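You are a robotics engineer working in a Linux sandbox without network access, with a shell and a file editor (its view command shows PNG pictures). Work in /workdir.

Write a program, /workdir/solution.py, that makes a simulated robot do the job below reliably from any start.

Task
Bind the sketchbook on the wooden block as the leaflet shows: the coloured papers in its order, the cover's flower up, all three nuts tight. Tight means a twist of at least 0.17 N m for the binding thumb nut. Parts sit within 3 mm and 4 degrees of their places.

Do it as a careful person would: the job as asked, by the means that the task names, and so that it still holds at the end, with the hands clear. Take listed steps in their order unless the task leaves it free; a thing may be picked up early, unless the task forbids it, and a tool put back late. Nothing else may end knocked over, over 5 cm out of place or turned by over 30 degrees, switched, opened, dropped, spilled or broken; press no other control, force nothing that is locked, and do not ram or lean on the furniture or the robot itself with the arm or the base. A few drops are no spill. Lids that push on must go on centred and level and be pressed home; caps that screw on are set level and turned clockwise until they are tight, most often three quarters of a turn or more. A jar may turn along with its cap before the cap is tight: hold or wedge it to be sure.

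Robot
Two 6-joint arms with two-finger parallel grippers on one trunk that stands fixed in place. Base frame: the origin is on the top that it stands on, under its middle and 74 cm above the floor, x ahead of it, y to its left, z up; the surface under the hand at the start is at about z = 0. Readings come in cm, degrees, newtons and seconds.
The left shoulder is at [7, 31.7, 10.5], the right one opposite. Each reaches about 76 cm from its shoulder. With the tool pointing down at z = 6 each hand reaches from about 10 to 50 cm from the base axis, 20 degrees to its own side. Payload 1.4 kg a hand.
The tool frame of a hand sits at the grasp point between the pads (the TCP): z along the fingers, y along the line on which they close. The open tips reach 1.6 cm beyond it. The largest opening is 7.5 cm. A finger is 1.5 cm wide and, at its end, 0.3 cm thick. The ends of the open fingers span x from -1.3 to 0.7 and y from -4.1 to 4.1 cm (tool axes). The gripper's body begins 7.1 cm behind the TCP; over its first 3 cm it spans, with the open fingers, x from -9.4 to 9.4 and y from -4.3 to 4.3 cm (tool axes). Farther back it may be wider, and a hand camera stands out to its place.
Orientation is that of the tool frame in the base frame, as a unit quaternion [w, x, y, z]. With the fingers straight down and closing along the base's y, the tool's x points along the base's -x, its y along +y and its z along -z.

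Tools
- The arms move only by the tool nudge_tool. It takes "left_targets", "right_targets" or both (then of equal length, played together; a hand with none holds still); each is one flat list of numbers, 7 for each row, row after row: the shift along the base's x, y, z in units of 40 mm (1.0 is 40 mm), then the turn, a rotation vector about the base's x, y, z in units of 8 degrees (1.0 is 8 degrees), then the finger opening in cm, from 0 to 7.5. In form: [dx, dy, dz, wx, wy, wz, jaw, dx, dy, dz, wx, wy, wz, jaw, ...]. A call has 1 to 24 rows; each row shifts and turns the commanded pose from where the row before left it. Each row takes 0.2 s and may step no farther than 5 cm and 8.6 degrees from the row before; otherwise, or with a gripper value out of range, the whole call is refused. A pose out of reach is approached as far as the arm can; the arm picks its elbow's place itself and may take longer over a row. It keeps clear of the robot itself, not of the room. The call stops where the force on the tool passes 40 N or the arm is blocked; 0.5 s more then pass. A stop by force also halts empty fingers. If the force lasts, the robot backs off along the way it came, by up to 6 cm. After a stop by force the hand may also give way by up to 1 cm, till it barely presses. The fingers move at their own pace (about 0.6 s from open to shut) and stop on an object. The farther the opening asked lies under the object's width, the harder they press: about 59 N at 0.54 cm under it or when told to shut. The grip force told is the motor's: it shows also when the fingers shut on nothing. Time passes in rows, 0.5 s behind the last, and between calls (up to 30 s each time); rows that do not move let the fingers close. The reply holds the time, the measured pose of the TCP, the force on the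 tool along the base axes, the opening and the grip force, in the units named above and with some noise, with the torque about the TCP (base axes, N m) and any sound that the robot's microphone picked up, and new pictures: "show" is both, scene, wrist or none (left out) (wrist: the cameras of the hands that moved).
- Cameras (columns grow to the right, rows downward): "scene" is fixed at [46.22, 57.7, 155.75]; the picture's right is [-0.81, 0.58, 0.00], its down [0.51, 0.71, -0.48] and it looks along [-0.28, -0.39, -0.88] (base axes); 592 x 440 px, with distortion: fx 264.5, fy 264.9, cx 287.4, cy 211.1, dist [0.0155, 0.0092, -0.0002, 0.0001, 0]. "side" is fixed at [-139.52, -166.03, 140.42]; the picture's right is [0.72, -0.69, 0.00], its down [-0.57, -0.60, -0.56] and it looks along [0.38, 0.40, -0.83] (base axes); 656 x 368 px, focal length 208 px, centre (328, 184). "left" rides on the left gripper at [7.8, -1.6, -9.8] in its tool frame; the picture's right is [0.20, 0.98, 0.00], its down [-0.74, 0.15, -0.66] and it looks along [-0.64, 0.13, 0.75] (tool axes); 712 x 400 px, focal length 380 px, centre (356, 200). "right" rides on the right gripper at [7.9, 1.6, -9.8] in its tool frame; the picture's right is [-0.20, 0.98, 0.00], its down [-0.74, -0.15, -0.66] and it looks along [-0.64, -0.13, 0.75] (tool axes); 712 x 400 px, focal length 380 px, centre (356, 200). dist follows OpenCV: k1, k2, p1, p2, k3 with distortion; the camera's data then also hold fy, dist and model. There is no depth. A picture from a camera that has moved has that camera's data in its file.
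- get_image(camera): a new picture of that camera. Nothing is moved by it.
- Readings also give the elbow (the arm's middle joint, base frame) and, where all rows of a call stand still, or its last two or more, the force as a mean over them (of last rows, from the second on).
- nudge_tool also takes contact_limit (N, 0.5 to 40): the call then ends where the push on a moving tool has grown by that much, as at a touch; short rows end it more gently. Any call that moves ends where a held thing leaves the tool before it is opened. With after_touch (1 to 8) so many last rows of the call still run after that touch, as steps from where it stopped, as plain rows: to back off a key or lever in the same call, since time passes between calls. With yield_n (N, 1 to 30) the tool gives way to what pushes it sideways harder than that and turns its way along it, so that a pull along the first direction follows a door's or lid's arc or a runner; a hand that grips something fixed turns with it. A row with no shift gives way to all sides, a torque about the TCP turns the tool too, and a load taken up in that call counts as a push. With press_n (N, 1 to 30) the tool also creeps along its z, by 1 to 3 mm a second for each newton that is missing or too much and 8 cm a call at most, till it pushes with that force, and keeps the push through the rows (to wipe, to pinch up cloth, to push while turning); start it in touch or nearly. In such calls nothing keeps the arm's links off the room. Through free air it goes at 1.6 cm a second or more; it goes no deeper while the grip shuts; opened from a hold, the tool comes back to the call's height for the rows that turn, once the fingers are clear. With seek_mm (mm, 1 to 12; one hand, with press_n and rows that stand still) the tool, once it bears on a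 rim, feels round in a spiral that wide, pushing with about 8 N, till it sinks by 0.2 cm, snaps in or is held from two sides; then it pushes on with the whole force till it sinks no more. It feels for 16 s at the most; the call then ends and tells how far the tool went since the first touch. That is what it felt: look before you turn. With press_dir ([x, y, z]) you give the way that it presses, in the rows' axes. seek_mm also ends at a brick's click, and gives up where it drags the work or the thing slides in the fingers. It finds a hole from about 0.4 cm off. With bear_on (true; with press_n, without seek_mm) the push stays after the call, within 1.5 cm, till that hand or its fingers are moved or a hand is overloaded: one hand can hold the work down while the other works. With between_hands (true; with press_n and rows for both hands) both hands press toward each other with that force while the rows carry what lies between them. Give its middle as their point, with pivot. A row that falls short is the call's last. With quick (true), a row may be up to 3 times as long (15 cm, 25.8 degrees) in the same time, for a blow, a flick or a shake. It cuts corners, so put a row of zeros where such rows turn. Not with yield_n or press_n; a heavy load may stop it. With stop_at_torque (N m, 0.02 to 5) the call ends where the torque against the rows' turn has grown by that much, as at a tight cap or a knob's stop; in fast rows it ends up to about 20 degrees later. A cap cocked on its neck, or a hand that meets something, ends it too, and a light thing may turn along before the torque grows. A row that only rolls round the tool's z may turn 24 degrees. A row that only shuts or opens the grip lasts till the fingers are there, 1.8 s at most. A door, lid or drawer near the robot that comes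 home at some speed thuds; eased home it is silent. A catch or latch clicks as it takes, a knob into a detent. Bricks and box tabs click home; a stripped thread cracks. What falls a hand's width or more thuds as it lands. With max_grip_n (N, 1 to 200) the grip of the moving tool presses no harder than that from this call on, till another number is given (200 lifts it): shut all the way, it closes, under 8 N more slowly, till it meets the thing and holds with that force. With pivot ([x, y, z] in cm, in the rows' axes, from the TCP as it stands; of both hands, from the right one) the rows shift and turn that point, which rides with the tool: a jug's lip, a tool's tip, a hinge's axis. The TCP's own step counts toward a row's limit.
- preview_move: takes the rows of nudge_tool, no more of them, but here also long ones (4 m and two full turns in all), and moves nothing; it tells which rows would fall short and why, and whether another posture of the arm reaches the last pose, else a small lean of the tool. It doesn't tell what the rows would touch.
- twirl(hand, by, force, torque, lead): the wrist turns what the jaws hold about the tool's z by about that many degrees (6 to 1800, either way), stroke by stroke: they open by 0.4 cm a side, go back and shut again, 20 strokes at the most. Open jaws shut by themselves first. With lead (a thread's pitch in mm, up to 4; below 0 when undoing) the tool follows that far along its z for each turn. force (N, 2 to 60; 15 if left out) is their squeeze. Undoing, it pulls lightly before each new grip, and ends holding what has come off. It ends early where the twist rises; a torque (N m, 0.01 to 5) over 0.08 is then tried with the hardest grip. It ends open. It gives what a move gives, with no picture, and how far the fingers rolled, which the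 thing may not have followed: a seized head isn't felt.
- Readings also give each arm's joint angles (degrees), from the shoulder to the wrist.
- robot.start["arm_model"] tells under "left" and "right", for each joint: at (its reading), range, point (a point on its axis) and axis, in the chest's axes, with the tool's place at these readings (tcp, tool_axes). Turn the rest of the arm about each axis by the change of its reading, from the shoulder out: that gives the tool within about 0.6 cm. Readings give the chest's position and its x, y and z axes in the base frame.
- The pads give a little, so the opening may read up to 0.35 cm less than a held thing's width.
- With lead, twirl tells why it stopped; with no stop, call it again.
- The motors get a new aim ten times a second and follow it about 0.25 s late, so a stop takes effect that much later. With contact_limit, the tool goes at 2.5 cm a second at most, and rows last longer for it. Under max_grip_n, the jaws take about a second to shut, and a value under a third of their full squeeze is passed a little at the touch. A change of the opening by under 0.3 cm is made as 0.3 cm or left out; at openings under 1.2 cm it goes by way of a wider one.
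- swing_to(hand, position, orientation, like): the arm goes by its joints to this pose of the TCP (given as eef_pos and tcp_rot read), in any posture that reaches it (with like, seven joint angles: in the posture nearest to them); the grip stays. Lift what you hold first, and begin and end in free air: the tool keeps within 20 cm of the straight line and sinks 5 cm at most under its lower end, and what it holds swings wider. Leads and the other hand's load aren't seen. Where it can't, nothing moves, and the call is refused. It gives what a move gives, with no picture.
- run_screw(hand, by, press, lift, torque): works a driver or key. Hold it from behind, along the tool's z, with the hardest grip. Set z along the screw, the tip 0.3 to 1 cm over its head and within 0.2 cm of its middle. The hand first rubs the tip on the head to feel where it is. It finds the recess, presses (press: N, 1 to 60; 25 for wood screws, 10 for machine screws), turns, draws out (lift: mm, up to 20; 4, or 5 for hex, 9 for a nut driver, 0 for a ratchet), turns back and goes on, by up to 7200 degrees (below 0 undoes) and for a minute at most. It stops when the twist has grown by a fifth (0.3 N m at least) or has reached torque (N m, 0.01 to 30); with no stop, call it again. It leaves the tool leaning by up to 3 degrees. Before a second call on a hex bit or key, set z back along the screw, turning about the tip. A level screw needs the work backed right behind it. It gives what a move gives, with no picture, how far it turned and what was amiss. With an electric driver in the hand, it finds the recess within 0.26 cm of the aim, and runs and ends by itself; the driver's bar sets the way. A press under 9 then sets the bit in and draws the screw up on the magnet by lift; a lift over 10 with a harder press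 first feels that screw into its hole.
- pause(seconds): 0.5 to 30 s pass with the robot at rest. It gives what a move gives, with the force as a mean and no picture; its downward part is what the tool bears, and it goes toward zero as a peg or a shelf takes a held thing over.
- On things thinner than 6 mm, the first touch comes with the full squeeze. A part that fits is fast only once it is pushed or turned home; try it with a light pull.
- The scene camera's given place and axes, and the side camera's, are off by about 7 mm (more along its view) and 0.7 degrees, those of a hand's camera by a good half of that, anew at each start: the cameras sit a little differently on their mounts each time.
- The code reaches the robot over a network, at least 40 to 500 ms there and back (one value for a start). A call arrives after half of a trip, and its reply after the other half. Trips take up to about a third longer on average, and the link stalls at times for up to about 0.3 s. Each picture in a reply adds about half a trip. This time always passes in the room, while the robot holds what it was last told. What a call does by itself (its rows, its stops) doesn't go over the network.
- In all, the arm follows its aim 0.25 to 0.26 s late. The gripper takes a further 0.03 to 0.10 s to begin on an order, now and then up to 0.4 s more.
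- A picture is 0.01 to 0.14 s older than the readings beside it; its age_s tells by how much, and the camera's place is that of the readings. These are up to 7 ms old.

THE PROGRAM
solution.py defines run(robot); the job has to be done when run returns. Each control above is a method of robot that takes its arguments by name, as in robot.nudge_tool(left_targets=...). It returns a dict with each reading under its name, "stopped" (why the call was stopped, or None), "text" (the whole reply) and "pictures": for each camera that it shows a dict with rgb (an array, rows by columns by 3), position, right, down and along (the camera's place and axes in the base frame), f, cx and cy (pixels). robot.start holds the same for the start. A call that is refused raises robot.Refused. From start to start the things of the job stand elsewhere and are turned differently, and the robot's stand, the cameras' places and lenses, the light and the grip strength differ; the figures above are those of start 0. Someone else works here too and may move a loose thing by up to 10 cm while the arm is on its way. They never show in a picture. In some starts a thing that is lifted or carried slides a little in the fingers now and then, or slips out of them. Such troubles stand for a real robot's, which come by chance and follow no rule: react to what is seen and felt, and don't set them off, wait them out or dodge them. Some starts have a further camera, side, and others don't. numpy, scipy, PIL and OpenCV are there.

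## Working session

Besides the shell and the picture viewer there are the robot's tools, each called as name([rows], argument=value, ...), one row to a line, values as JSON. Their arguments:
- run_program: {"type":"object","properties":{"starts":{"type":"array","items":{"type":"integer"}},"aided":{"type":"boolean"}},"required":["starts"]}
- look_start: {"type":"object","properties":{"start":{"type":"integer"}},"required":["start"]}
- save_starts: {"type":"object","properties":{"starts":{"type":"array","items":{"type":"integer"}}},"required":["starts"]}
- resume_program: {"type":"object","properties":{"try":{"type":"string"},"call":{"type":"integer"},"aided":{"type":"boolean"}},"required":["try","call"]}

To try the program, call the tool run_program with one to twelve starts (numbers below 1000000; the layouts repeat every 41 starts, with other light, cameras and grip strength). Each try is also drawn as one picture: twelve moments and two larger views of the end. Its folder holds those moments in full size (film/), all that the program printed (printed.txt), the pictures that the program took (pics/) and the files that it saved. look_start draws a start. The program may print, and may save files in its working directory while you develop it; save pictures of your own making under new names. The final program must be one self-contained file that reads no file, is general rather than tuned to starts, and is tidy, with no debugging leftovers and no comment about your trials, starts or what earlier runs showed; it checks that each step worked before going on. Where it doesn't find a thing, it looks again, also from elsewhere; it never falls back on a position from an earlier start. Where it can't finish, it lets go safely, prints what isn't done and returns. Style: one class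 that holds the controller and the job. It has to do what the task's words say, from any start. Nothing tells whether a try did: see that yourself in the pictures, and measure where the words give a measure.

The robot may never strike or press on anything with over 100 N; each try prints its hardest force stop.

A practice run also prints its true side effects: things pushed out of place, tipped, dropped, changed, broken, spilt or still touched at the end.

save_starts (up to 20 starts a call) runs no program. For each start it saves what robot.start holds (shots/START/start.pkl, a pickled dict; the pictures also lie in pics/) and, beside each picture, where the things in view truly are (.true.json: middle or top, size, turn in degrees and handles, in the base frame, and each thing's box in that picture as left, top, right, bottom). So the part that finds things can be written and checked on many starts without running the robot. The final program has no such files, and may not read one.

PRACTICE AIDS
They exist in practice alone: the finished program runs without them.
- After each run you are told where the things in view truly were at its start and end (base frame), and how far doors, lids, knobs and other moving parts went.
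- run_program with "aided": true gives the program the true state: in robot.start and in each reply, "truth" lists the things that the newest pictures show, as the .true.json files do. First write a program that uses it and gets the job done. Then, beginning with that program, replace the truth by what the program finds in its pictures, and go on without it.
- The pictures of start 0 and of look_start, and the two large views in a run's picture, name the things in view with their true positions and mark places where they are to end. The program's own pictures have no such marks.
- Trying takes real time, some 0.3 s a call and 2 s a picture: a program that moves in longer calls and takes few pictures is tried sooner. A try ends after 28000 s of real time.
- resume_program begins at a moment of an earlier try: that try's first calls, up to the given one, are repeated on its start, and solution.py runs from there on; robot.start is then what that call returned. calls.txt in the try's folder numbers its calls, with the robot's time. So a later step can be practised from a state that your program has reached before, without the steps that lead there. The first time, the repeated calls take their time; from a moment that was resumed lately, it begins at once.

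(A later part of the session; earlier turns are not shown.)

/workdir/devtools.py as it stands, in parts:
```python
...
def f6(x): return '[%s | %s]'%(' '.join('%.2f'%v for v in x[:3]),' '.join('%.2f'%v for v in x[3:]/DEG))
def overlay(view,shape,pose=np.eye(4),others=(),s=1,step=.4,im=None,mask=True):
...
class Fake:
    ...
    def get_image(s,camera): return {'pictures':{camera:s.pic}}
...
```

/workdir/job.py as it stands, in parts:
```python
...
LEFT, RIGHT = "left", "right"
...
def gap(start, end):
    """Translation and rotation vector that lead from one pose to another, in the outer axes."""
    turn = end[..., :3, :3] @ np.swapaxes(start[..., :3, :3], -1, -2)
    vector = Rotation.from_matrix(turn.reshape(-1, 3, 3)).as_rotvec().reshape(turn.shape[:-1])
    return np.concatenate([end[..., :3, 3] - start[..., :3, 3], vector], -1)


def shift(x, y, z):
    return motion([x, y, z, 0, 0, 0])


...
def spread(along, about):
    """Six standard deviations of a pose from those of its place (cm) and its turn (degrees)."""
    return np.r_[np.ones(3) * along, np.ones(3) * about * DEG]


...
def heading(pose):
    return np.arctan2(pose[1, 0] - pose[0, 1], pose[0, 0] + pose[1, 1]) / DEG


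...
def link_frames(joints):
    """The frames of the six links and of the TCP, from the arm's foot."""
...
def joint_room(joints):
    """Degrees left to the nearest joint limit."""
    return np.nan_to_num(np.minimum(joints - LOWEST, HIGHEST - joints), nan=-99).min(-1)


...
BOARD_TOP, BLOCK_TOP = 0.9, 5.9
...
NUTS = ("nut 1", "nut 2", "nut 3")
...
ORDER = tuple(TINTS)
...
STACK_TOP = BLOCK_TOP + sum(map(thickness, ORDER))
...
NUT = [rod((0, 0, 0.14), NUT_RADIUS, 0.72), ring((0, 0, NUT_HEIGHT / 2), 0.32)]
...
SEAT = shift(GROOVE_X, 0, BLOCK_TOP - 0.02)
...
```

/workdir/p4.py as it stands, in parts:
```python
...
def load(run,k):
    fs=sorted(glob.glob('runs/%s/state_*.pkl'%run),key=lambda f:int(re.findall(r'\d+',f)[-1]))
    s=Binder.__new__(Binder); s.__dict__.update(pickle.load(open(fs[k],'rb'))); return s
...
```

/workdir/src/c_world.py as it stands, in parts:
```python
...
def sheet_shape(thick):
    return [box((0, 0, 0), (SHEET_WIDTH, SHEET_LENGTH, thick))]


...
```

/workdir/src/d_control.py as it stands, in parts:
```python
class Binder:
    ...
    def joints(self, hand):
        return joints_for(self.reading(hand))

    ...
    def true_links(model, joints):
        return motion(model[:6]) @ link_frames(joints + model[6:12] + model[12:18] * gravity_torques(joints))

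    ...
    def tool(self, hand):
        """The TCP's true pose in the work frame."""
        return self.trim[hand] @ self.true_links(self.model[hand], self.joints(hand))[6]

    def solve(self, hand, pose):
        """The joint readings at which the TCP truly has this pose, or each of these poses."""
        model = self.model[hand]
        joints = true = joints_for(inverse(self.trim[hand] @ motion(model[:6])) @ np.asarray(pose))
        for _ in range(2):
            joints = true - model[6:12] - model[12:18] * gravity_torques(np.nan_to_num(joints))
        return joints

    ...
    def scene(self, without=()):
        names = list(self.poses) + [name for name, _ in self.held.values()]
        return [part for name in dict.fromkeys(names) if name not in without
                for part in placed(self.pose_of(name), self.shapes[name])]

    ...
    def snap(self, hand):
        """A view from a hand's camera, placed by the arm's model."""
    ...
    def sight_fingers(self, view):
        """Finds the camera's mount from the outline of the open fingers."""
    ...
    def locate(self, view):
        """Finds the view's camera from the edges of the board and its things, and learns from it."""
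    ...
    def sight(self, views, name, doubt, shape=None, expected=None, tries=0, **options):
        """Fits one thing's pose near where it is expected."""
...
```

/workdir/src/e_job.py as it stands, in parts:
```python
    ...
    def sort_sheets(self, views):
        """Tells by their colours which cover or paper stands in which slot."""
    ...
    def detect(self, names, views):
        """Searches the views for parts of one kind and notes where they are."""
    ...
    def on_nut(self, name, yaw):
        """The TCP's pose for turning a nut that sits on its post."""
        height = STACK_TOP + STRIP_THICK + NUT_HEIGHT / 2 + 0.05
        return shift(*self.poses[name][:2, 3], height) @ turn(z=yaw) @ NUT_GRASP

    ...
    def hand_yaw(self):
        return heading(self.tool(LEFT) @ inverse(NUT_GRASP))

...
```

```bash
cd /workdir && cat > solution.py <<'E'
def run(robot):
    print(robot.start['text'][:900])
    r=robot.get_image(camera='left')
    print([(t['name'],t['centre'],t['tilt']) for t in r['truth'] if 'nut' in t['name'] or 'bar' in t['name']])
E
```

```text
(no output)
```

resume_program(try="031_start133", call=675, aided=true)

```text
start 133: the program ran to its end; ended at 913 s after 1 calls; force stops 0; side effects: spine strip is still touched; binding nut is still touched; picture: runs/032_start133/film.png
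truly, at the start (base frame, cm): post bar middle [27.1, 47.3, 3.5], turned -8.0 degrees; back cover middle [37.8, 13.5, 6.8], turned 90.0 degrees; white paper block middle [41.8, 64.5, 6.8], turned 90.0 degrees; yellow paper block middle [45.8, 13.5, 6.8], turned 90.0 degrees; pink paper block middle [45.8, 64.5, 6.8], turned 90.0 degrees; blue paper block middle [33.8, 13.5, 6.8], turned 90.0 degrees; green paper block middle [37.8, 64.5, 6.8], turned 90.0 degrees; brown paper block middle [41.8, 13.5, 6.8], turned 90.0 degrees; front cover middle [33.8, 64.5, 6.8], turned 90.0 degrees; spine strip middle [25.5, 12.0, 2.2], turned -90.0 degrees; binding thumb nut middle [26.8, 63.3, 1.5], turned -127.0 degrees; binding thumb nut middle [20.6, 31.9, 1.5], turned -171.0 degrees; binding thumb nut middle [25.8, 30.5, 1.5], turned 33.0 degrees; yellow t-shirt middle [43.7, -16.0, 2.2], its own corners (two of the hem, then the upper outer ends) [[38.7, -18.3, 0.3], [44.1, -15.4, 0.2], [46.9, -22.2, 0.1], [39.3, -4.5, 0.1]], the middle of its top edge [48.2, -12.5, 0.2], 22% lying open; bookbinding board middle [35.0, 39.0, 2.0], turned -90.0 degrees; binding block middle [41.0, 39.0, 3.4], turned -90.0 degrees
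truly, at the end (base frame, cm): post bar middle [43.2, 38.9, 8.1], turned -90.0 degrees; back cover middle [38.8, 38.9, 6.1], turned 90.0 degrees; white paper block middle [38.7, 38.9, 6.5], turned -90.0 degrees; yellow paper block middle [38.6, 38.9, 7.0], turned 90.0 degrees; pink paper block middle [38.6, 38.9, 7.5], turned -90.0 degrees; blue paper block middle [38.5, 38.9, 8.0], turned 90.0 degrees; green paper block middle [38.3, 38.8, 8.5], turned -90.0 degrees; brown paper block middle [38.3, 38.8, 9.0], turned 90.0 degrees; front cover middle [38.2, 38.9, 9.4], turned -90.0 degrees; spine strip middle [42.9, 38.9, 9.9], turned 90.0 degrees; binding thumb nut middle [26.8, 63.3, 1.5], turned -127.0 degrees; binding thumb nut middle [20.6, 31.9, 1.5], turned -171.0 degrees; binding thumb nut middle [42.7, 38.9, 10.9], turned 54.0 degrees; binding block middle [41.0, 39.0, 3.4], turned -90.0 degrees; bookbinding board middle [35.0, 39.0, 2.0], turned -90.0 degrees; bookbinding leaflet middle [61.7, 41.0, 13.3], turned -91.0 degrees
t: 913.1
left_eef_pos: [45.72, 39.61, 12.02]
left_tcp_rot: [0.161, -0.639, 0.748, 0.081]
left_contact_force: [0.2, 4.2, -0.3]
left_ft_torque: [-0.01, -0.02, -0.14]
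left_width: 3.36
left_gripper_force: 0.0
left_joint angles: [-12.3, 22.6, 0.0, 77.9, 67.2, 106.8, 66.9]
left_elbow: [17.89, 32.59, 34.91]
right_eef_pos: [43.84, -22.39, 30.59]
right_tcp_rot: [0.39, 0.552, 0.602, 0.424]
right_contact_force: [0.6, -0.2, -0.5]
right_ft_torque: [-0.04, 0.02, -0.01]
right_width: 0.99
right_gripper_force: 0.2
right_joint angles: [4.8, -25.0, 0.0, 119.1, 15.5, 89.9, 89.9]
right_elbow: [-3.13, -30.81, 34.4]
left joints allow a turn about the tool's z of: [190.0, -50.0]
chest position: [-0.03, -0.0, 10.49]
chest axes: [[1.0, 0.0, 0.0], [0.0, 1.0, 0.0], [0.0, 0.0, 1.0]]
head pan, tilt: [40.3, 52.7]
[('post bar', [43.2, 38.9, 8.1], 11), ('binding thumb nut', [26.8, 63.3, 1.5], 0), ('binding thumb nut', [20.6, 31.9, 1.5], 0), ('binding thumb nut', [42.7, 38.9, 10.9], 10)]
```

```bash
cd /workdir && cat > q7.py <<'E'
from devtools import *
import json,sys
run='031_start133'
def pic(n):
    f=glob.glob('runs/%s/pics/%03d_*.png'%(run,n))[0]; d=json.load(open(f[:-3]+'json')); d['rgb']=cv2.imread(f)[:,:,::-1].copy(); return d
st={'left_width':7.49,'right_width':1,'right_eef_pos':[43.84,-22.39,30.59],'right_tcp_rot':[0.39,0.552,0.602,0.424]}
class S(Binder):
    def follow_board(s,v,fixed,front,share):
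        r=super().follow_board(v,fixed,front,share); print('  follow',share,r); return r
s=S(Fake(st))
def look(n,w):
    st['left_width']=w; s.robot.pic=pic(n); v=s.snap(LEFT)
    if len(s.mounts[LEFT])<4 and w>7: s.sight_fingers(v)
    c=v.camera; f=s.locate(v); print(n,'%.2f %d'%(f.share,f.matched),v.located,f6(gap(c,v.camera))); return v
V=[look(n,7.49) for n in (4,6,9,11,14,16,19,21,23,26,28,31)]
s.sort_sheets(V); s.detect(NUTS,V); s.model[RIGHT][:2]=s.model[LEFT][:2]-[0,60]
s.poses['bar']=SEAT
look(90,2.6); look(203,7.49)
for n in ORDER: del s.poses[n]
s.poses['stack']=shift(-2.1,0,(BLOCK_TOP+STACK_TOP)/2); s.shapes['stack']=sheet_shape(STACK_TOP-BLOCK_TOP)
look(654,7.49); look(660,3.8); s.poses['strip']=shift(2.7,0,9.75); look(688,7.49); look(695,4)
for n in (707,710,712,714,715,717,719,721): look(n,2.25)
pickle.dump({k:v for k,v in vars(s).items() if k!='robot'},open('q7.pkl','wb'))
s.poses['nut 1']=shift(2.7,0,10.83)
v=look(724,3.4)
f=s.sight([v],'nut 1',spread(0.15,(2,2,0.01)),tries=1500,step=0.12); print(f.share,f.matched,f6(gap(np.eye(4),f.pose)))
im=overlay(v,s.scene(['nut 1']),s=2); im=overlay(v,NUT,f.pose,s.scene(['nut 1']),s=2,step=.12,im=im); cv2.imwrite('m.png',im)
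E
python3 q7.py
```

```text
4 0.92 1060 True [-3.49 -2.61 -0.29 | -0.59 -1.37 -0.81]
6 0.91 889 True [-0.21 0.04 -0.02 | -0.38 -0.16 -0.03]
9 0.89 886 True [-0.04 -0.02 -0.05 | -0.06 -0.07 0.04]
11 0.92 402 True [-0.03 -0.06 0.05 | -0.01 -0.09 0.00]
14 0.92 274 True [-0.04 0.01 0.00 | -0.01 -0.01 0.15]
16 0.94 117 True [0.06 0.11 -0.07 | 0.08 -0.06 -0.05]
19 0.95 799 True [-0.07 -0.12 0.12 | -0.07 0.12 -0.27]
21 0.89 707 True [0.06 0.03 -0.01 | -0.07 -0.00 0.05]
23 0.90 567 True [-0.11 -0.02 -0.01 | 0.05 0.03 0.12]
26 0.94 512 True [0.04 -0.08 0.02 | 0.09 -0.08 -0.24]
28 0.87 791 True [-0.12 0.11 -0.05 | -0.02 -0.04 0.22]
31 0.84 684 True [0.05 -0.14 -0.02 | 0.10 0.08 -0.15]
90 0.88 392 True [-0.01 0.02 -0.07 | -0.07 -0.15 -0.03]
203 0.87 837 True [0.10 0.13 0.08 | -0.12 -0.04 -0.04]
654 0.79 539 True [-0.05 0.04 0.05 | 0.00 -0.07 -0.04]
660 0.82 285 True [0.07 -0.02 -0.04 | 0.18 0.22 0.29]
688 0.81 640 True [0.03 0.04 0.01 | -0.16 -0.09 -0.22]
695 0.79 332 True [-0.12 0.04 -0.03 | 0.15 0.04 0.34]
707 0.70 343 True [0.09 -0.07 0.05 | -0.12 -0.03 -0.38]
710 0.87 521 True [-0.00 -0.06 -0.02 | -0.03 0.09 0.18]
712 0.81 476 True [0.00 0.08 -0.05 | -0.07 0.07 0.01]
714 0.84 492 True [0.01 -0.11 0.01 | 0.07 -0.02 -0.05]
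715 0.85 495 True [0.01 0.01 0.01 | 0.00 -0.04 -0.00]
717 0.81 463 True [-0.02 -0.03 -0.01 | 0.04 0.08 -0.24]
719 0.81 462 True [-0.02 0.07 0.03 | -0.03 -0.06 0.06]
721 0.81 452 True [0.03 -0.01 0.05 | -0.06 0.03 -0.01]
724 0.86 438 True [-0.13 0.08 -0.10 | 0.15 -0.06 0.20]
0.9576271186440678 113 [2.74 -0.04 10.79 | -0.40 0.22 0.00]
```

```bash
cd /workdir && cat >> q7.py <<'E'
s.poses['nut 1']=f.pose
t=s.trim[LEFT]@s.true_links(s.model[LEFT],v.joints)[6]
print('tool 724',f6(gap(s.on_nut('nut 1',-60),t)),v.joints, heading(t@inverse(NUT_GRASP)))
st['left_eef_pos']=[45.72, 39.61, 12.02]; st['left_tcp_rot']=[0.161, -0.639, 0.748, 0.081]
print('tool 675',f6(gap(s.on_nut('nut 1',80),s.tool(LEFT))),s.joints(LEFT),s.hand_yaw())
for y in range(-60,81,20): j=s.solve(LEFT,s.on_nut('nut 1',y)); print(y,j,joint_room(j),link_frames(j)[6][:3,3]+FOOT[LEFT])
print(s.model[LEFT])
E
python3 q7.py | tail -14
```

```text
721 0.81 452 True [0.03 -0.01 0.05 | -0.06 0.03 -0.01]
724 0.86 438 True [-0.13 0.08 -0.10 | 0.15 -0.06 0.20]
0.9576271186440678 113 [2.74 -0.04 10.79 | -0.40 0.22 0.00]
tool 724 [0.15 -0.16 0.07 | -1.65 -0.17 0.90] [ 13.46  25.13  73.7   76.84 -13.9   70.92] -59.09785002907828
tool 675 [1.82 1.04 0.05 | 4.22 -5.37 -0.73] [ 12.28  22.56  77.92  67.22  16.87 -66.9 ] 79.26620879836932
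-60 [ 13.02  24.68  74.5   76.42 -12.29  71.51] 11.583477564572448 [43.56 39.24 11.93]
-40 [ 12.99  23.2   76.75  71.24 -10.07  51.14] 16.763347436652992 [43.5  39.13 11.93]
-20 [12.94 22.11 78.44 67.31 -6.5  31.15] 20.6927073216048 [43.47 39.   11.94]
0 [12.88 21.51 79.4  65.08 -2.03 11.5 ] 22.921162322867573 [43.49 38.86 11.94]
20 [12.81 21.43 79.53 64.78  2.8  -7.99] 23.223345097439477 [43.55 38.74 11.94]
40 [ 12.75  21.87  78.82  66.43   7.43 -27.57] 21.569797119673296 [43.64 38.64 11.93]
60 [ 12.69  22.82  77.33  69.88  11.33 -47.46] 18.121441814903406 [43.75 38.58 11.93]
80 [ 12.65  24.2   75.23  74.74  14.   -67.74] 13.257212903098832 [43.87 38.56 11.92]
[-34.81  -8.88  10.53   0.    -0.02   0.     0.     0.35   0.31   0.09  -0.99   1.23   0.     0.04   0.04   0.46   0.68   0.25   0.05   0.15   0.77   0.    -0.     0.  ]
```

```bash
cd /workdir && cp job.py solution.py && md5sum job.py && wc -l src/*.py && ls runs | tail -5
```

```text
32bd5d2387cc440ad54f9f61db079ad4  job.py
   142 src/a_geometry.py
   303 src/b_vision.py
   282 src/c_world.py
   387 src/d_control.py
   840 src/e_job.py
  1954 total
031_start136
031_start138
031_start139
031_start140
032_start133
```

```bash
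cd /workdir && cat src/d_control.py
```

```text
class Binder:
    """Drives both arms by sight and does the job."""

    class Failed(Exception):
        """A step could not be done."""

    class Short(Failed):
        """An arm could not follow its rows."""

    def __init__(self, robot):
        self.robot = robot
        self.state = robot.start
        self.opening = {hand: WIDEST for hand in FOOT}
        # Per arm: its foot in the work frame, joint offsets, joint give per N m, and its camera's mount.
        self.prior = {hand: np.r_[np.add(FOOT[hand], (-38, -36, 0)), np.zeros(9), 0, 0.03, 0.03, 0.7, 0.6, 0.6,
                                  np.zeros(6)] for hand in FOOT}
        self.doubt = {hand: np.r_[5, 5, 0.7, np.array([1.2, 1.2, 3]) * DEG, 0.01, 1.5, 1.5, 4, 3, 3,
                                  0.01, 0.15, 0.15, 0.6, 0.6, 0.8, 0.25, 0.25, 0.5, [0.3 * DEG] * 3] for hand in FOOT}
        self.model = {hand: self.prior[hand].copy() for hand in FOOT}
        self.covariance = {hand: np.diag(self.doubt[hand] ** 2) for hand in FOOT}
        self.trim = {hand: np.eye(4) for hand in FOOT}
        self.sightings = {hand: [] for hand in FOOT}
        self.mounts = {hand: [] for hand in FOOT}
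        self.shapes = {"board": board_shape(), "block": BLOCK, "bar": BAR, "strip": STRIP}
        self.shapes.update({name: NUT for name in NUTS})
        self.shapes.update({name: sheet_shape(thickness(name)) for name in ORDER})
        self.slots = {name: slot_pose(*slot) for name, slot in zip(ORDER, SLOTS)}
        self.poses = {"board": np.eye(4), "block": np.eye(4), "strip": STRIP_REST, **self.slots}
        self.held = {}
        self.held_width = {}
        self.last_seen = {}
        self.misses = Counter()
        self.tumbled = set()
        self.threaded = []
        self.under_sheet = False
        self.random = np.random.default_rng(0)

    # Where the arms are.

    def reading(self, hand):
        """The TCP's pose as the motors tell it, from the arm's foot."""
        w, x, y, z = self.state[hand + "_tcp_rot"]
        return motion(np.r_[np.subtract(self.state[hand + "_eef_pos"], FOOT[hand]),
                            Rotation.from_quat([x, y, z, w]).as_rotvec()])

    @staticmethod
    def picture_pose(picture):
        return axes(picture["right"], picture["down"], picture["along"], picture["position"])

    def joints(self, hand):
        return joints_for(self.reading(hand))

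    @staticmethod
    def true_links(model, joints):
        return motion(model[:6]) @ link_frames(joints + model[6:12] + model[12:18] * gravity_torques(joints))

    def true_camera(self, hand, model, joints):
        return self.true_links(model, joints)[..., 6, :, :] @ MOUNT[hand] @ motion(model[18:])

    def tool(self, hand):
        """The TCP's true pose in the work frame."""
        return self.trim[hand] @ self.true_links(self.model[hand], self.joints(hand))[6]

    def solve(self, hand, pose):
        """The joint readings at which the TCP truly has this pose, or each of these poses."""
        model = self.model[hand]
        joints = true = joints_for(inverse(self.trim[hand] @ motion(model[:6])) @ np.asarray(pose))
        for _ in range(2):
            joints = true - model[6:12] - model[12:18] * gravity_torques(np.nan_to_num(joints))
        return joints

    def calibrate(self, hand):
        """Refits the arm's model to all its sightings of the board and of its own fingers."""
        joints, cameras, weights = (np.array(part) for part in zip(*self.sightings[hand]))

        def misses(model):
            errors = (weights @ gap(self.true_camera(hand, model, joints), cameras)[..., None])[..., 0]
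            errors /= (1 + (errors ** 2).sum(1, keepdims=True) / 20) ** 0.25
            return np.concatenate([errors.ravel(), (model - self.prior[hand]) / self.doubt[hand]]
                                  + [weight @ (model[18:] - mount) for mount, weight in self.mounts[hand]])

        result = least_squares(misses, self.model[hand], x_scale=self.doubt[hand], max_nfev=8)
        self.model[hand] = result.x
        self.covariance[hand] = inverse(result.jac.T @ result.jac)

    # What is where.

    def pose_of(self, name):
        for hand, (held, in_hand) in self.held.items():
            if held == name:
                return self.tool(hand) @ in_hand
        return self.poses[name]

    def scene(self, without=()):
        names = list(self.poses) + [name for name, _ in self.held.values()]
        return [part for name in dict.fromkeys(names) if name not in without
                for part in placed(self.pose_of(name), self.shapes[name])]

    def balls(self, hand, joints, opening, load=None, told=False):
        """Centres and radii of balls that cover an arm and a load: as they truly lie, or as the motors tell it."""
        links = self.true_links(self.model[hand], joints)
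        links = shift(*FOOT[hand]) @ link_frames(joints) if told else self.trim[hand] @ links
        on_hand = hand_balls(hand, opening)
        if load:
            on_hand = np.vstack([on_hand, shape_balls(placed(load[1], self.shapes[load[0]]))])
        centres = [carry(links[:, link], [place]) for link, place, _ in ARM_BALLS]
        return (np.concatenate(centres + [carry(links[:, 6], on_hand[:, :3])], 1),
                np.r_[[radius for _, _, radius in ARM_BALLS], on_hand[:, 3]])

    def clearance(self, hand, joints, opening=None, load=None, without=(), extra=(), facing=None):
        """For rows of joint angles, the least distance of the arm from the things and from the robot itself."""
        opening = self.opening[hand] if opening is None else opening
        facing = self.joints(OTHER[hand]) if facing is None else np.array(facing, float)
        things = self.scene(tuple(without) + ((load[0],) if load else ())) + KEEP_OUT + list(extra)
        return np.minimum(self.room_among(things, hand, joints, opening, load, facing, told=False),
                          self.room_among([], hand, joints, opening, None, facing, told=True) - 0.45)

    def room_among(self, things, hand, joints, opening, load, facing, told):
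        centres, radii = self.balls(hand, joints, opening, load, told)
        theirs, their_radii = self.balls(OTHER[hand], facing[None], self.opening[OTHER[hand]], None, told)
        feet = {side: shift(*FOOT[side]) if told else motion(self.model[side][:6]) for side in FOOT}
        things = things + placed(feet[hand] @ shift(*-np.array(FOOT[hand])), MAST)
        things += placed(feet[LEFT], ARM_BASE) + placed(feet[RIGHT], ARM_BASE)
        points = centres.reshape(-1, 3)
        free = np.minimum(distances(things, points), (cdist(points, theirs[0]) - their_radii).min(1))
        free = (free.reshape(len(joints), -1) - radii)[:, len(FOOT_BALLS):]
        inner, outer = slice(len(FOOT_BALLS + UPPER_BALLS)), slice(len(ARM_BALLS), None)
        own = norm(centres[:, outer, None] - centres[:, None, inner], axis=-1) - radii[outer, None] - radii[inner]
        return np.minimum(free.min(1), own.min((1, 2)))

    # Looking.

    def snap(self, hand):
        """A view from a hand's camera, placed by the arm's model."""
        picture = self.robot.get_image(camera=hand)["pictures"][hand]
        read = shift(*-np.array(FOOT[hand])) @ self.picture_pose(picture) @ inverse(MOUNT[hand])
        view = SimpleNamespace(
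            hand=hand, joints=joints_for(read), rgb=picture["rgb"], focal=picture["f"], distances=None,
            centre=np.array([picture["cx"], picture["cy"]]) - 0.5, opening=self.state[hand + "_width"],
            image=cv2.GaussianBlur(picture["rgb"].astype(np.float32), (0, 0), 0.6))
        view.camera = self.trim[hand] @ self.true_camera(hand, self.model[hand], view.joints)
        self.mask_hands(view)
        return view

    def mask_hands(self, view):
        hand, other = view.hand, OTHER[view.hand]
        covered = np.zeros(view.rgb.shape[:2], np.uint8)
        into = inverse(MOUNT[hand] @ motion(self.model[hand][18:]))
        for hull in hand_hulls(view.opening):
            cv2.fillConvexPoly(covered, cv2.convexHull(np.int32(pixels(view, carry(into, hull)))), 1)
        centres, radii = self.balls(other, self.joints(other)[None], self.opening[other])
        for centre, radius in zip(carry(inverse(view.camera), centres[0]), radii):
            if centre[2] > max(radius, 0.5 * norm(centre)):
                size = (radius + 0.5) * view.focal * norm(centre) / centre[2] ** 2
                cv2.circle(covered, tuple(int(k) for k in pixels(view, centre)), int(size), 1, -1)
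        covered[[0, -1]] = covered[:, [0, -1]] = 1
        view.free = 1 - cv2.dilate(covered, np.ones((7, 7), np.uint8))
        view.distances = None

    def sight_fingers(self, view):
        """Finds the camera's mount from the outline of the open fingers."""
        mount = MOUNT[view.hand]
        own = SimpleNamespace(**{**vars(view), "camera": mount, "distances": None,
                                 "free": np.pad(np.ones_like(view.free)[5:-5, 5:-5], 5)})
        fit = fit_pose([own], finger_edges(view.opening), np.eye(4), np.r_[0.4, 0.3, 0.45, [0.3 * DEG] * 3],
                       pivot=mount[:3, 3], step=0.15, tries=3000)
        if fit.share > 0.88:
            to_camera = np.kron(np.eye(2), mount[:3, :3].T)
            weight = self.weight(to_camera @ fit.information @ to_camera.T, spread(0.03, 0.05))
            self.mounts[view.hand].append((gap(np.eye(4), inverse(mount) @ inverse(fit.pose) @ mount), weight))
            self.model[view.hand][18:] = np.median([seen for seen, _ in self.mounts[view.hand]], 0)
            self.mask_hands(view)

    @staticmethod
    def weight(information, floor):
        """Whitening matrix of a fit's pose, with allowance for model errors."""
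        covariance = 9 * inverse(information + np.diag(spread(20, 50) ** -2)) + np.diag(floor ** 2)
        return inverse(np.linalg.cholesky(covariance))

    def locate(self, view):
        """Finds the view's camera from the edges of the board and its things, and learns from it."""
        hand, model = view.hand, self.model[view.hand]
        camera = self.true_camera(hand, model, view.joints)
        nudged = [self.true_camera(hand, model + step, view.joints) for step in np.diag(self.doubt[hand] * 1e-3)]
        slopes = gap(camera, np.array(nudged)).T / (self.doubt[hand] * 1e-3)
        doubt = 1.5 * slopes @ self.covariance[hand] @ slopes.T + np.diag(spread(0.12, 0.25) ** 2)
        carried = [name for name, _ in self.held.values()]
        fixed = self.scene(carried)
        in_front = [part for name in carried for part in placed(self.pose_of(name), self.shapes[name])]
        view.camera = camera
        vague = np.sqrt(np.trace(doubt[:3, :3]) + 900 * np.trace(doubt[3:, 3:]))
        for widen, tries in ((1, 0), (3, 4000))[int(vague > 0.5):] if vague < 1.5 else ((1, 40000),):
            fit = fit_pose([view], fixed, np.eye(4), widen * doubt, in_front, camera[:3, 3], 0.5, tries,
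                           (12, 8, 5, 3, 2) if tries else (6, 4, 3, 2))
            view.located = fit.share > (0.6 if vague < 1.5 else 0.72) and fit.matched > 60
            if view.located:
                break
        if vague < 1 and tries and fit.share < 0.75 and self.follow_board(view, fixed, in_front, fit.share):
            return self.locate(view)
        if view.located:
            view.camera = inverse(fit.pose) @ camera
            kept = [seen for seen in self.sightings[hand] if np.abs(seen[0] - view.joints).max() > 3]
            weight = self.weight(fit.information, spread(0.07, 0.15))
            self.sightings[hand] = kept + [(view.joints, view.camera, weight)]
            self.calibrate(hand)
        self.trim[hand] = view.camera @ inverse(self.true_camera(hand, self.model[hand], view.joints))
        return fit

    def follow_board(self, view, fixed, in_front, share):
        """Where the board has plainly been pushed along the table, moves the arms' feet in its frame."""
        fit = fit_pose([view], fixed, np.eye(4), spread((3, 3, 0.15), (0.2, 0.2, 4)), in_front, (-6, 0, 0), 0.5, 20000,
                       (12, 8, 5, 3, 2))
        if fit.share < max(0.75, share + 0.15) or fit.matched < 200 or close(np.eye(4), fit.pose, 0.5, 1):
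            return False
        for hand in FOOT:
            for model in (self.model[hand], self.prior[hand]):
                model[:6] = gap(np.eye(4), inverse(fit.pose) @ motion(model[:6]))
            self.sightings[hand] = [(joints, inverse(fit.pose) @ camera, weight)
                                    for joints, camera, weight in self.sightings[hand]]
        return True

    def look(self, hand):
        view = self.snap(hand)
        if len(self.mounts[hand]) < 4 and view.opening > WIDEST - 0.2:
            self.sight_fingers(view)
        self.locate(view)
        return view

    def sight(self, views, name, doubt, shape=None, expected=None, tries=0, **options):
        """Fits one thing's pose near where it is expected."""
        fit = partial(fit_pose, views, shape or self.shapes[name], self.pose_of(name) if expected is None else expected,
                      doubt, self.scene([name]), **{"step": 0.25, **options})
        near = fit()
        if not tries:
            return near
        searched = fit(tries=tries)
        return searched if searched.share > near.share + 0.02 else near

    # Moving.

    @staticmethod
    def targets(hand, steps, opening):
        rows = [np.r_[step[:3] / 4, step[3:] / DEG / 8, opening] for step in steps]
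        return {hand + "_targets": np.concatenate(rows).tolist()}

    def meets_itself(self, joints, opening):
        """Asks the robot whether the left arm, coming from above, would meet it in one of these postures."""
        start = self.joints(LEFT)
        corners = [start, *np.where([1, 0, 0, 0, 1, 1], [start, joints[0]], PARKED[LEFT]), joints[0]]
        way = np.vstack([np.linspace(a, b, 5, endpoint=False) for a, b in zip(corners, corners[1:])] + [joints])
        tools = link_frames(way)[:, 6]
        tools[-len(joints):, :2, 3] *= 0.975
        with suppress(self.robot.Refused):
            text = self.robot.preview_move(**self.targets(LEFT, gap(tools[:-1], tools[1:]), opening))["text"]
            short = re.search(r"(\d+) \(row \d+: the arm would meet", text)
            return bool(short) and int(short[1]) >= len(way) - len(joints)
        return False

    def play(self, hand, steps, **options):
        """Sends rows of shifts and turns; tells whether all of them ran."""
        for first in range(0, len(steps), 24):
            rows = self.targets(hand, steps[first:first + 24], self.opening[hand])
            self.state = self.robot.nudge_tool(**rows, **options)
            if hand in self.held and (self.state[hand + "_width"] < self.held_width[hand] / 2
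                                      or "left the tool" in self.state["text"]):
                raise self.lose(hand)
            if self.state["stopped"]:
                if not {"contact_limit", "stop_at_torque"} & set(options):
                    raise self.Failed("the %s arm was stopped: %s" % (hand, self.state["stopped"]))
                return False
            if "out of reach" in self.state["text"]:
                raise self.Short("the %s arm fell short" % hand)
        return True

    def step(self, hand, change, pace=1.5, **options):
        """Moves by a shift and a rotation vector, at pace cm a row."""
        count = int(max(norm(change[:3]) / pace, norm(change[3:]) / DEG / min(4 * pace, 7))) + 1
        return self.play(hand, [change / count] * count, **options)

    def way_to(self, hand, pose):
        joints = self.solve(hand, pose)
        if np.isnan(joints).any():
            raise self.Failed("a pose is out of reach")
        return gap(self.reading(hand), link_frames(joints)[6])

    def line(self, hand, pose, pace=1.5, within=0.12, corrections=3, **options):
        """Goes straight to a pose, then makes up for the sag until it is within so many cm."""
        if not self.step(hand, self.way_to(hand, pose), pace, **options):
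            return False
        for _ in range(corrections):
            rest = self.way_to(hand, pose)
            if norm(rest[:3]) < within and norm(rest[3:]) < 3.5 * within * DEG:
                break
            if not self.step(hand, rest, pace, **options):
                return False
        return True

    def route(self, hand, goal, wanted):
        """Corners of a clear path in joint space."""
        start, load, margin = self.joints(hand), self.held.get(hand), wanted
        ends = self.clearance(hand, np.array([start, goal]), load=load) - 0.25

        def clear(a, b):
            count = int(np.abs(b - a).max() / 2.5) + 2
            along = self.random.permutation(np.linspace(a, b, count))
            for joints in np.array_split(along, count // 6 + 1):
                away = np.abs(joints[:, None] - [start, goal]).max(-1)
                if (self.clearance(hand, joints, load=load) < np.minimum(margin, (ends + away / 12).min(1))).any():
                    return False
            return True

        if clear(start, goal):
            return [start, goal]
        reached = {0: [start], 1: [goal]}
        for attempt in range(600):
            margin = wanted * np.clip(1.5 - attempt / 240, 0.25, 1)
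            middle = start + (goal - start) * self.random.uniform(0, 1) + [0, -10, -5, 0, 0, 0]
            via = np.clip(middle + self.random.normal(0, 8 + attempt % 200 / 8, 6), LOWEST + 9, HIGHEST - 9)
            if not supple(via) or self.clearance(hand, via[None], load=load)[0] < margin:
                continue
            sides = [side for side in reached if clear(reached[side][0], via)]
            if len(sides) == 2:
                return [start, via, goal]
            for side in sides:
                for other in reached[1 - side][1:][-3:]:
                    if clear(via, other):
                        return [start, other, via, goal] if side else [start, via, other, goal]
                reached[side].append(via)
        raise self.Failed("no clear way for the %s arm" % hand)

    def swing(self, hand, goal, pace=3.5):
        """Goes round everything to these joint angles; takes a wider way where the arm falls short."""
        self.trim[hand] = np.eye(4)
        for margin in (2.0, 3.5, 5.0):
            corners, steps = self.route(hand, np.array(goal, float), margin), []
            for a, b in zip(corners, corners[1:]):
                fine = link_frames(np.linspace(a, b, 21))[:, 6]
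                moves = gap(fine[:-1], fine[1:])
                count = int(20 * max(norm(moves[:, :3], axis=1).max() / pace,
                                     norm(moves[:, 3:], axis=1).max() / DEG / (2 * pace))) + 1
                tools = link_frames(np.linspace(a, b, count + 1))[:, 6]
                steps += list(gap(tools[:-1], tools[1:]))
            with suppress(self.Short):
                return self.play(hand, steps)
        raise self.Failed("the %s arm did not get to its place" % hand)

    def parked(self, hand):
        return np.abs(self.joints(hand) - PARKED[hand]).max() < 4

    def park(self, hand):
        if not self.parked(hand):
            self.swing(hand, PARKED[hand])

    def through(self, hand, poses, pace=1.5, **options):
        """Goes through these poses in one go, starting from the first, where the hand is taken to be."""
        joints = self.solve(hand, poses)
        if np.isnan(joints).any():
            raise self.Failed("a pose is out of reach")
        readings, steps = link_frames(joints)[:, 6], []
        for change in gap(readings[:-1], readings[1:]):
            count = int(max(norm(change[:3]) / pace, norm(change[3:]) / DEG / 8.3)) + 1
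            steps += [change / count] * count
        return self.play(hand, steps, **options)

    def back_off(self, hand, by, pace=1.5):
        self.step(hand, np.r_[-by * self.tool(hand)[:3, 2], 0, 0, 0], pace)

    def lift(self, hand, by, pace=0.8, **options):
        return self.step(hand, np.array([0, 0, by, 0, 0, 0.0]), pace, **options)

    def travel(self, hand, pose, pace=3.5, within=0.3):
        """Goes round everything to this pose."""
        self.trim[hand] = np.eye(4)
        goal = self.solve(hand, pose)
        if joint_room(goal) < 0:
            raise self.Failed("a pose is out of reach")
        self.swing(hand, goal, pace)
        rest = self.way_to(hand, pose)
        if norm(rest[:3]) > within or norm(rest[3:]) > 3.5 * within * DEG:
            self.line(hand, pose, within=within)

    def jaws(self, hand, opening, **options):
        """Sets the opening and gives the one that was reached."""
        self.opening[hand] = opening
        with suppress(self.Short):
            self.play(hand, [np.zeros(6)] * 2, **options)
        return self.state[hand + "_width"]
```

```bash
cd /workdir && sed -n 560,840p src/e_job.py
```

```text
    def plan_pass(self, name, giver):
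        """The other hand takes its usual grasp if it can, and else one from which the giver can take its own."""
        taker, hold = OTHER[giver], inverse(self.held[giver][1])
        plan = (self.meeting(name, giver, hold, SHEET_GRASP[taker], HANDOVER[None])
                or self.meeting(name, giver, hold, SHEET_GRASP[taker]))
        if plan:
            return plan
        for grasp in self.random.permutation([grasp for cost, grasp, _ in EDGE_PINCHES if cost < 0.35])[:120]:
            option = self.meeting(name, giver, hold, grasp)
            if option and self.meeting(name, taker, grasp, SHEET_GRASP[giver]):
                return option
            plan = plan or option
        if not plan:
            raise self.Failed("the hands cannot meet at the " + name)
        return plan

    def pass_sheet(self, name):
        """The free hand looks at the sheet in the other hand and takes it over."""
        (giver, (_, in_hand)), = self.held.items()
        taker = OTHER[giver]
        if name != "front cover" and inverse(in_hand)[1, 3] * SHEET_GRASP[giver][1, 3] < 0:
            self.held[giver] = (name, in_hand @ turn(x=180))
        self.jaws(taker, SHEET_OPENING)
        self.park(taker)
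        place, grasp, view = self.plan_pass(name, giver)
        self.travel(giver, self.hold_at(giver, place), pace=2.5)
        self.travel(taker, self.pose_of(name) @ view, within=1)
        view = self.look(taker)
        pose = self.sight_widely(view, name, spread(0.6, 3), spread(1, (4, 4, 20)), 0.5, step=0.25)
        self.note_held(giver, right_way_round(view, name, pose) if name in self.tumbled else pose)
        self.tumbled.discard(name)
        if not close(place, self.pose_of(name), 3, 15):
            return
        self.travel(taker, pose @ grasp @ shift(0, 0, -5))
        self.line(taker, pose @ grasp, pace=1, within=0.2)
        if self.jaws(taker, 0, max_grip_n=200) < thickness(name) / 3:
            self.jaws(taker, SHEET_OPENING)
            self.back_off(taker, 5)
            raise self.Failed("the %s hand missed the %s" % (taker, name))
        self.take(taker, name)
        hold = inverse(self.held.pop(giver)[1])
        self.jaws(giver, SHEET_OPENING)
        self.step(giver, gap(pose @ hold, pose @ off_sheet(hold)))

    def fetch_sheet(self, name):
        """Gets a sheet into the right hand, by the edge that will overhang the block."""
        if RIGHT in self.held:
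            self.travel(RIGHT, self.hold_at(RIGHT, HANDOVER), pace=2.5)
        elif LEFT not in self.held:
            self.draw_sheet(name)
        for _ in range(8):
            if RIGHT in self.held and close(np.eye(4), self.held[RIGHT][1] @ SHEET_GRASP[RIGHT], 2, 15):
                return
            self.pass_sheet(name)
        raise self.Failed("the %s did not get into the right hand" % name)

    def watch_sheet(self, name, along, about_):
        shape = self.shapes[name] + holes(SHEET_HOLES, thickness(name))
        return self.sight_widely(self.snap(LEFT), name, spread(along, about_), spread(1, 6), 0.45, shape, 0.25)

    def thread_sheet(self, name, stack):
        """The right hand slips the sheet over the posts while the left camera watches from above."""
        self.watch_posts()
        bar, thick = self.poses["bar"], thickness(name)
        tips = carry(bar, [0, 0, POST_TOP])[2]
        drop = np.clip(tips - 1 - thick - stack, 0.2, 1.2)
        tilt = np.arcsin((1.55 - drop) / (SHEET_WIDTH / 2 + SHEET_HOLES)) / DEG
        closely = partial(self.watch_sheet, name, 0.15, 0.7)

        def over(posts, height, lean=tilt):
            return shift(0, 0, height + thick / 2 - posts[2, 3]) @ posts @ turn(y=lean) @ shift(-SHEET_HOLES, 0, 0)

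        self.travel(RIGHT, self.hold_at(RIGHT, over(bar, tips + 3)), pace=2.5)
        self.align(RIGHT, over(bar, tips + 1.2), partial(self.watch_sheet, name, 0.6, 3), 0.3)
        self.align(RIGHT, over(bar, tips + 0.35), closely, 0.07)
        self.slip_in(RIGHT, over(bar, tips - 0.8), closely, [(SHEET_HOLES, 0, -thick / 2)], tips - 0.25)
        for height in np.linspace(tips - 0.8, stack + drop, int((tips - 0.8 - stack - drop) / 1.2) + 2)[1:]:
            self.line(RIGHT, self.hold_at(RIGHT, over(SEAT, height)), pace=0.3, corrections=0)
            self.note_held(RIGHT, closely())
        self.threaded.append(name)
        self.under_sheet = True
        self.let_go(RIGHT, thick + 0.7, over(SEAT, stack, 0))

    def leave_sheet(self):
        """Draws the right fingers out sideways from a sheet on the posts, and raises them."""
        for ahead in (0, 0.4, 0.8):
            inside = carry(self.tool(RIGHT), [0.7, 0, FINGERTIP])[1] + SHEET_LENGTH / 2
            with suppress(self.Short):
                self.step(RIGHT, np.array([ahead, -inside - 0.9, 0, 0, 0, 0]), pace=0.6)
                break
        else:
            raise self.Failed("the right hand did not get out from under the sheet")
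        self.under_sheet = False
        self.lift(RIGHT, 4)

    def lay_sheet(self, name):
        stack = BLOCK_TOP + sum(thickness(below) for below in ORDER[:ORDER.index(name)])
        if name not in self.threaded:
            self.fetch_sheet(name)
            self.thread_sheet(name, stack)
        if self.under_sheet:
            self.leave_sheet()
        self.park(RIGHT)
        pose, top = self.watch_sheet(name, (0.15, 0.15, 0.2), (0.5, 1.5, 0.5)), stack + thickness(name)
        if carry(pose, [SHEET_HOLES, 0, thickness(name) / 2])[2] > top + 0.5:
            self.poses[name] = pose
            self.tamp(top)
            raise self.Failed("the %s had not slid down" % name)
        del self.poses[name]
        self.poses["stack"] = shift(pose[0, 3], pose[1, 3], (BLOCK_TOP + top) / 2) @ turn(z=heading(pose))
        self.shapes["stack"] = sheet_shape(top - BLOCK_TOP)

    def tamp(self, top):
        """Pushes whatever hangs on the posts down with the shut left fingers."""
        self.jaws(LEFT, 0.3)
        for y in (-PITCH / 2, PITCH / 2):
            above = shift(GROOVE_X, y, STACK_TOP + 2.5) @ pinch(0, 10, 0)
            self.travel(LEFT, above)
            self.lift(LEFT, top - STACK_TOP - 2.7, pace=0.3, contact_limit=10)
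            self.line(LEFT, above)
        self.watch_posts()

    # The spine strip.

    def lay_strip(self):
        if "strip" not in self.threaded:
            self.thread_strip()
        fit = self.sight([self.watch_posts()], "strip", spread((0.1, 0.1, 0.15), 0.5))
        if fit.share < 0.6:
            self.threaded.remove("strip")
            self.forget("strip")
            raise self.Failed("the strip does not lie on the cover")
        self.poses["strip"] = fit.pose

    def thread_strip(self):
        if LEFT not in self.held:
            self.watch_posts()
        bar = self.poses["bar"]
        tips = carry(bar, [0, 0, POST_TOP])[2]

        def over(height):
            return shift(0, 0, height + STRIP_THICK / 2 - bar[2, 3]) @ bar @ turn(y=-4)

        closely = partial(self.watch_held, 0.1, 0.5)
        self.fetch("strip", [over(STACK_TOP), over(tips + 2)])
        self.travel(LEFT, self.hold_at(LEFT, over(tips + 2)), pace=2.5)
        self.align(LEFT, over(tips + 1), partial(self.watch_held, 0.3, 2), 0.2)
        self.align(LEFT, over(tips + 0.3), closely, 0.07)
        self.slip_in(LEFT, over(STACK_TOP + 0.2), closely, [(0, 0, -STRIP_THICK / 2)], tips - 0.25)
        self.threaded.append("strip")
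        self.let_go(LEFT, 3.2, over(STACK_TOP) @ turn(y=4))
        self.back_off(LEFT, 3)

    # The nuts.

    def start_nut(self, name, post):
        """Sets a nut on a post's tip and gives it a first turn."""
        on_tip = shift(GROOVE_X, post, BLOCK_TOP + POST_TOP + NUT_HEIGHT / 2) @ turn(z=NUT_START)
        self.fetch(name, [on_tip @ shift(0, 0, 2), on_tip @ turn(z=STROKE_END - NUT_START)])
        self.watch_posts()
        tip = carry(self.poses["bar"], [0, post, POST_TOP])
        on_tip[:3, 3] = tip + [0, 0, NUT_HEIGHT / 2]
        self.travel(LEFT, self.hold_at(LEFT, shift(0, 0, 2) @ on_tip), pace=2.5)
        self.align(LEFT, shift(0, 0, 1) @ on_tip, partial(self.watch_held, 0.15, 1), 0.2, 0)
        closely = partial(self.watch_held, 0.08, 0.3)
        self.align(LEFT, shift(0, 0, 0.4) @ on_tip, closely, 0.06, 0)
        self.slip_in(LEFT, shift(0, 0, -0.5) @ on_tip, closely, [(0, 0, -NUT_HEIGHT / 2)], tip[2] - 0.12)
        tool, self.poses[name] = self.tool(LEFT), shift(0, 0, -0.35) @ on_tip
        del self.held[LEFT]
        self.through(LEFT, [about(tip, [0, 0, 0, 0, 0, yaw * DEG]) @ tool
                            for yaw in np.linspace(0, STROKE_END - NUT_START, 14)], press_n=2, press_dir=[0, 0, -1])
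        self.jaws(LEFT, NUT_OPENING)
        fit = self.sight([self.look(LEFT)], name, spread(0.15, (2, 2, 0.01)), tries=1500, step=0.12)
        self.poses[name] = fit.pose
        rest = gap(on_tip, fit.pose)
        if fit.share < 0.55 or norm(rest[:2]) > 0.3 or rest[2] > -0.05 or norm(rest[3:5]) > 8 * DEG:
            if fit.share < 0.55:
                self.forget(name)
            raise self.Failed("the %s did not take to its post" % name)

    def on_nut(self, name, yaw):
        """The TCP's pose for turning a nut that sits on its post."""
        height = STACK_TOP + STRIP_THICK + NUT_HEIGHT / 2 + 0.05
        return shift(*self.poses[name][:2, 3], height) @ turn(z=yaw) @ NUT_GRASP

    def turn_nut(self, name, start, end, **options):
        """Swings the hand about the nut's axis from one heading to another."""
        yaws = np.linspace(start, end, int(abs(end - start) / 8) + 2)
        return self.through(LEFT, [self.on_nut(name, yaw) for yaw in yaws], **options)

    def hand_yaw(self):
        return heading(self.tool(LEFT) @ inverse(NUT_GRASP))

    def regrip(self, name, force):
        self.jaws(LEFT, NUT_OPENING)
        if norm(gap(self.tool(LEFT), self.on_nut(name, 0))[:3]) > 2:
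            self.travel(LEFT, self.on_nut(name, 0) @ shift(0, 0, -2.5))
            self.line(LEFT, self.on_nut(name, 0), pace=0.6, corrections=0)
        self.turn_nut(name, self.hand_yaw(), STROKE_START)
        self.line(LEFT, self.on_nut(name, STROKE_START), within=0.1, corrections=1)
        if self.jaws(LEFT, 0, max_grip_n=force) < 1.9:
            raise self.Failed("the fingers missed the " + name)

    def release_nut(self):
        self.jaws(LEFT, NUT_OPENING)
        self.back_off(LEFT, 3)

    def run_down(self, name):
        """Turns a nut stroke by stroke until it begins to press the stack."""
        for _ in range(18):
            self.regrip(name, LOOSE[name].force)
            if not self.turn_nut(name, STROKE_START, STROKE_END, stop_at_torque=0.12):
                return self.release_nut()
        raise self.Failed("the %s does not run down" % name)

    def tighten(self, name):
        """Turns a nut on in small steps until it is hard on its seat, well beyond the twist that is asked for."""
        for twist in (0.55, 0.55, 0.55, 0.55, 0.45, 0.35):
            self.regrip(name, 50)
            for yaw in range(STROKE_START, STROKE_END, -7):
                self.turn_nut(name, yaw, yaw - 7)
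                if self.state["left_ft_torque"][2] > twist:
                    return self.release_nut()
        raise self.Failed("the %s does not come tight" % name)

    # The whole job.

    def steps(self):
        steps = [("survey", self.survey_left), ("survey", self.survey_right), ("post bar", self.seat_bar),
                 ("clearing the nuts", self.clear_nuts)]
        steps += [(name, partial(self.lay_sheet, name)) for name in ORDER] + [("spine strip", self.lay_strip)]
        for name, post in zip(NUTS, POSTS):
            steps += [(name, partial(self.start_nut, name, post)),
                      ("running down " + name, partial(self.run_down, name))]
        return steps + [("tightening " + name, partial(self.tighten, name)) for name in NUTS]

    def recover(self):
        """Opens empty fingers and raises a hand that is close to something."""
        for hand in [LEFT] if self.under_sheet else FOOT:
            if hand not in self.held and self.opening[hand] < 0.5:
                self.jaws(hand, self.state[hand + "_width"] + 1)
            if not self.parked(hand) and self.clearance(hand, self.joints(hand)[None], load=self.held.get(hand)) < 1:
                with suppress(self.Short):
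                    self.lift(hand, 3.5)

    def attempt(self, step):
        for tries_left in range(7, -1, -1):
            try:
                return step()
            except self.Failed as trouble:
                print("Trouble: %s." % trouble)
                self.recover()
                if not tries_left:
                    raise

    def withdraw(self):
        """Lowers whatever is still held on to what lies below, and takes the hands away."""
        for hand in (RIGHT, LEFT):
            with suppress(self.Failed, self.robot.Refused):
                if hand in self.held:
                    for _ in range(4):
                        self.lift(hand, -max(self.clearance(hand, self.joints(hand)[None], load=self.held[hand])[0], 0))
                    self.let_go(hand, self.state[hand + "_width"] + 1)
                    self.back_off(hand, 4)
                elif hand == RIGHT and self.under_sheet:
                    self.leave_sheet()
                self.park(hand)

    def work(self):
        steps = self.steps()
        try:
            while steps:
                self.attempt(steps[0][1])
                del steps[0]
        except (self.Failed, self.robot.Refused) as trouble:
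            print("Stopped, as %s. Not done: %s." % (trouble, ", ".join(title for title, _ in steps)))
        self.withdraw()


def run(robot):
    Binder(robot).work()
```

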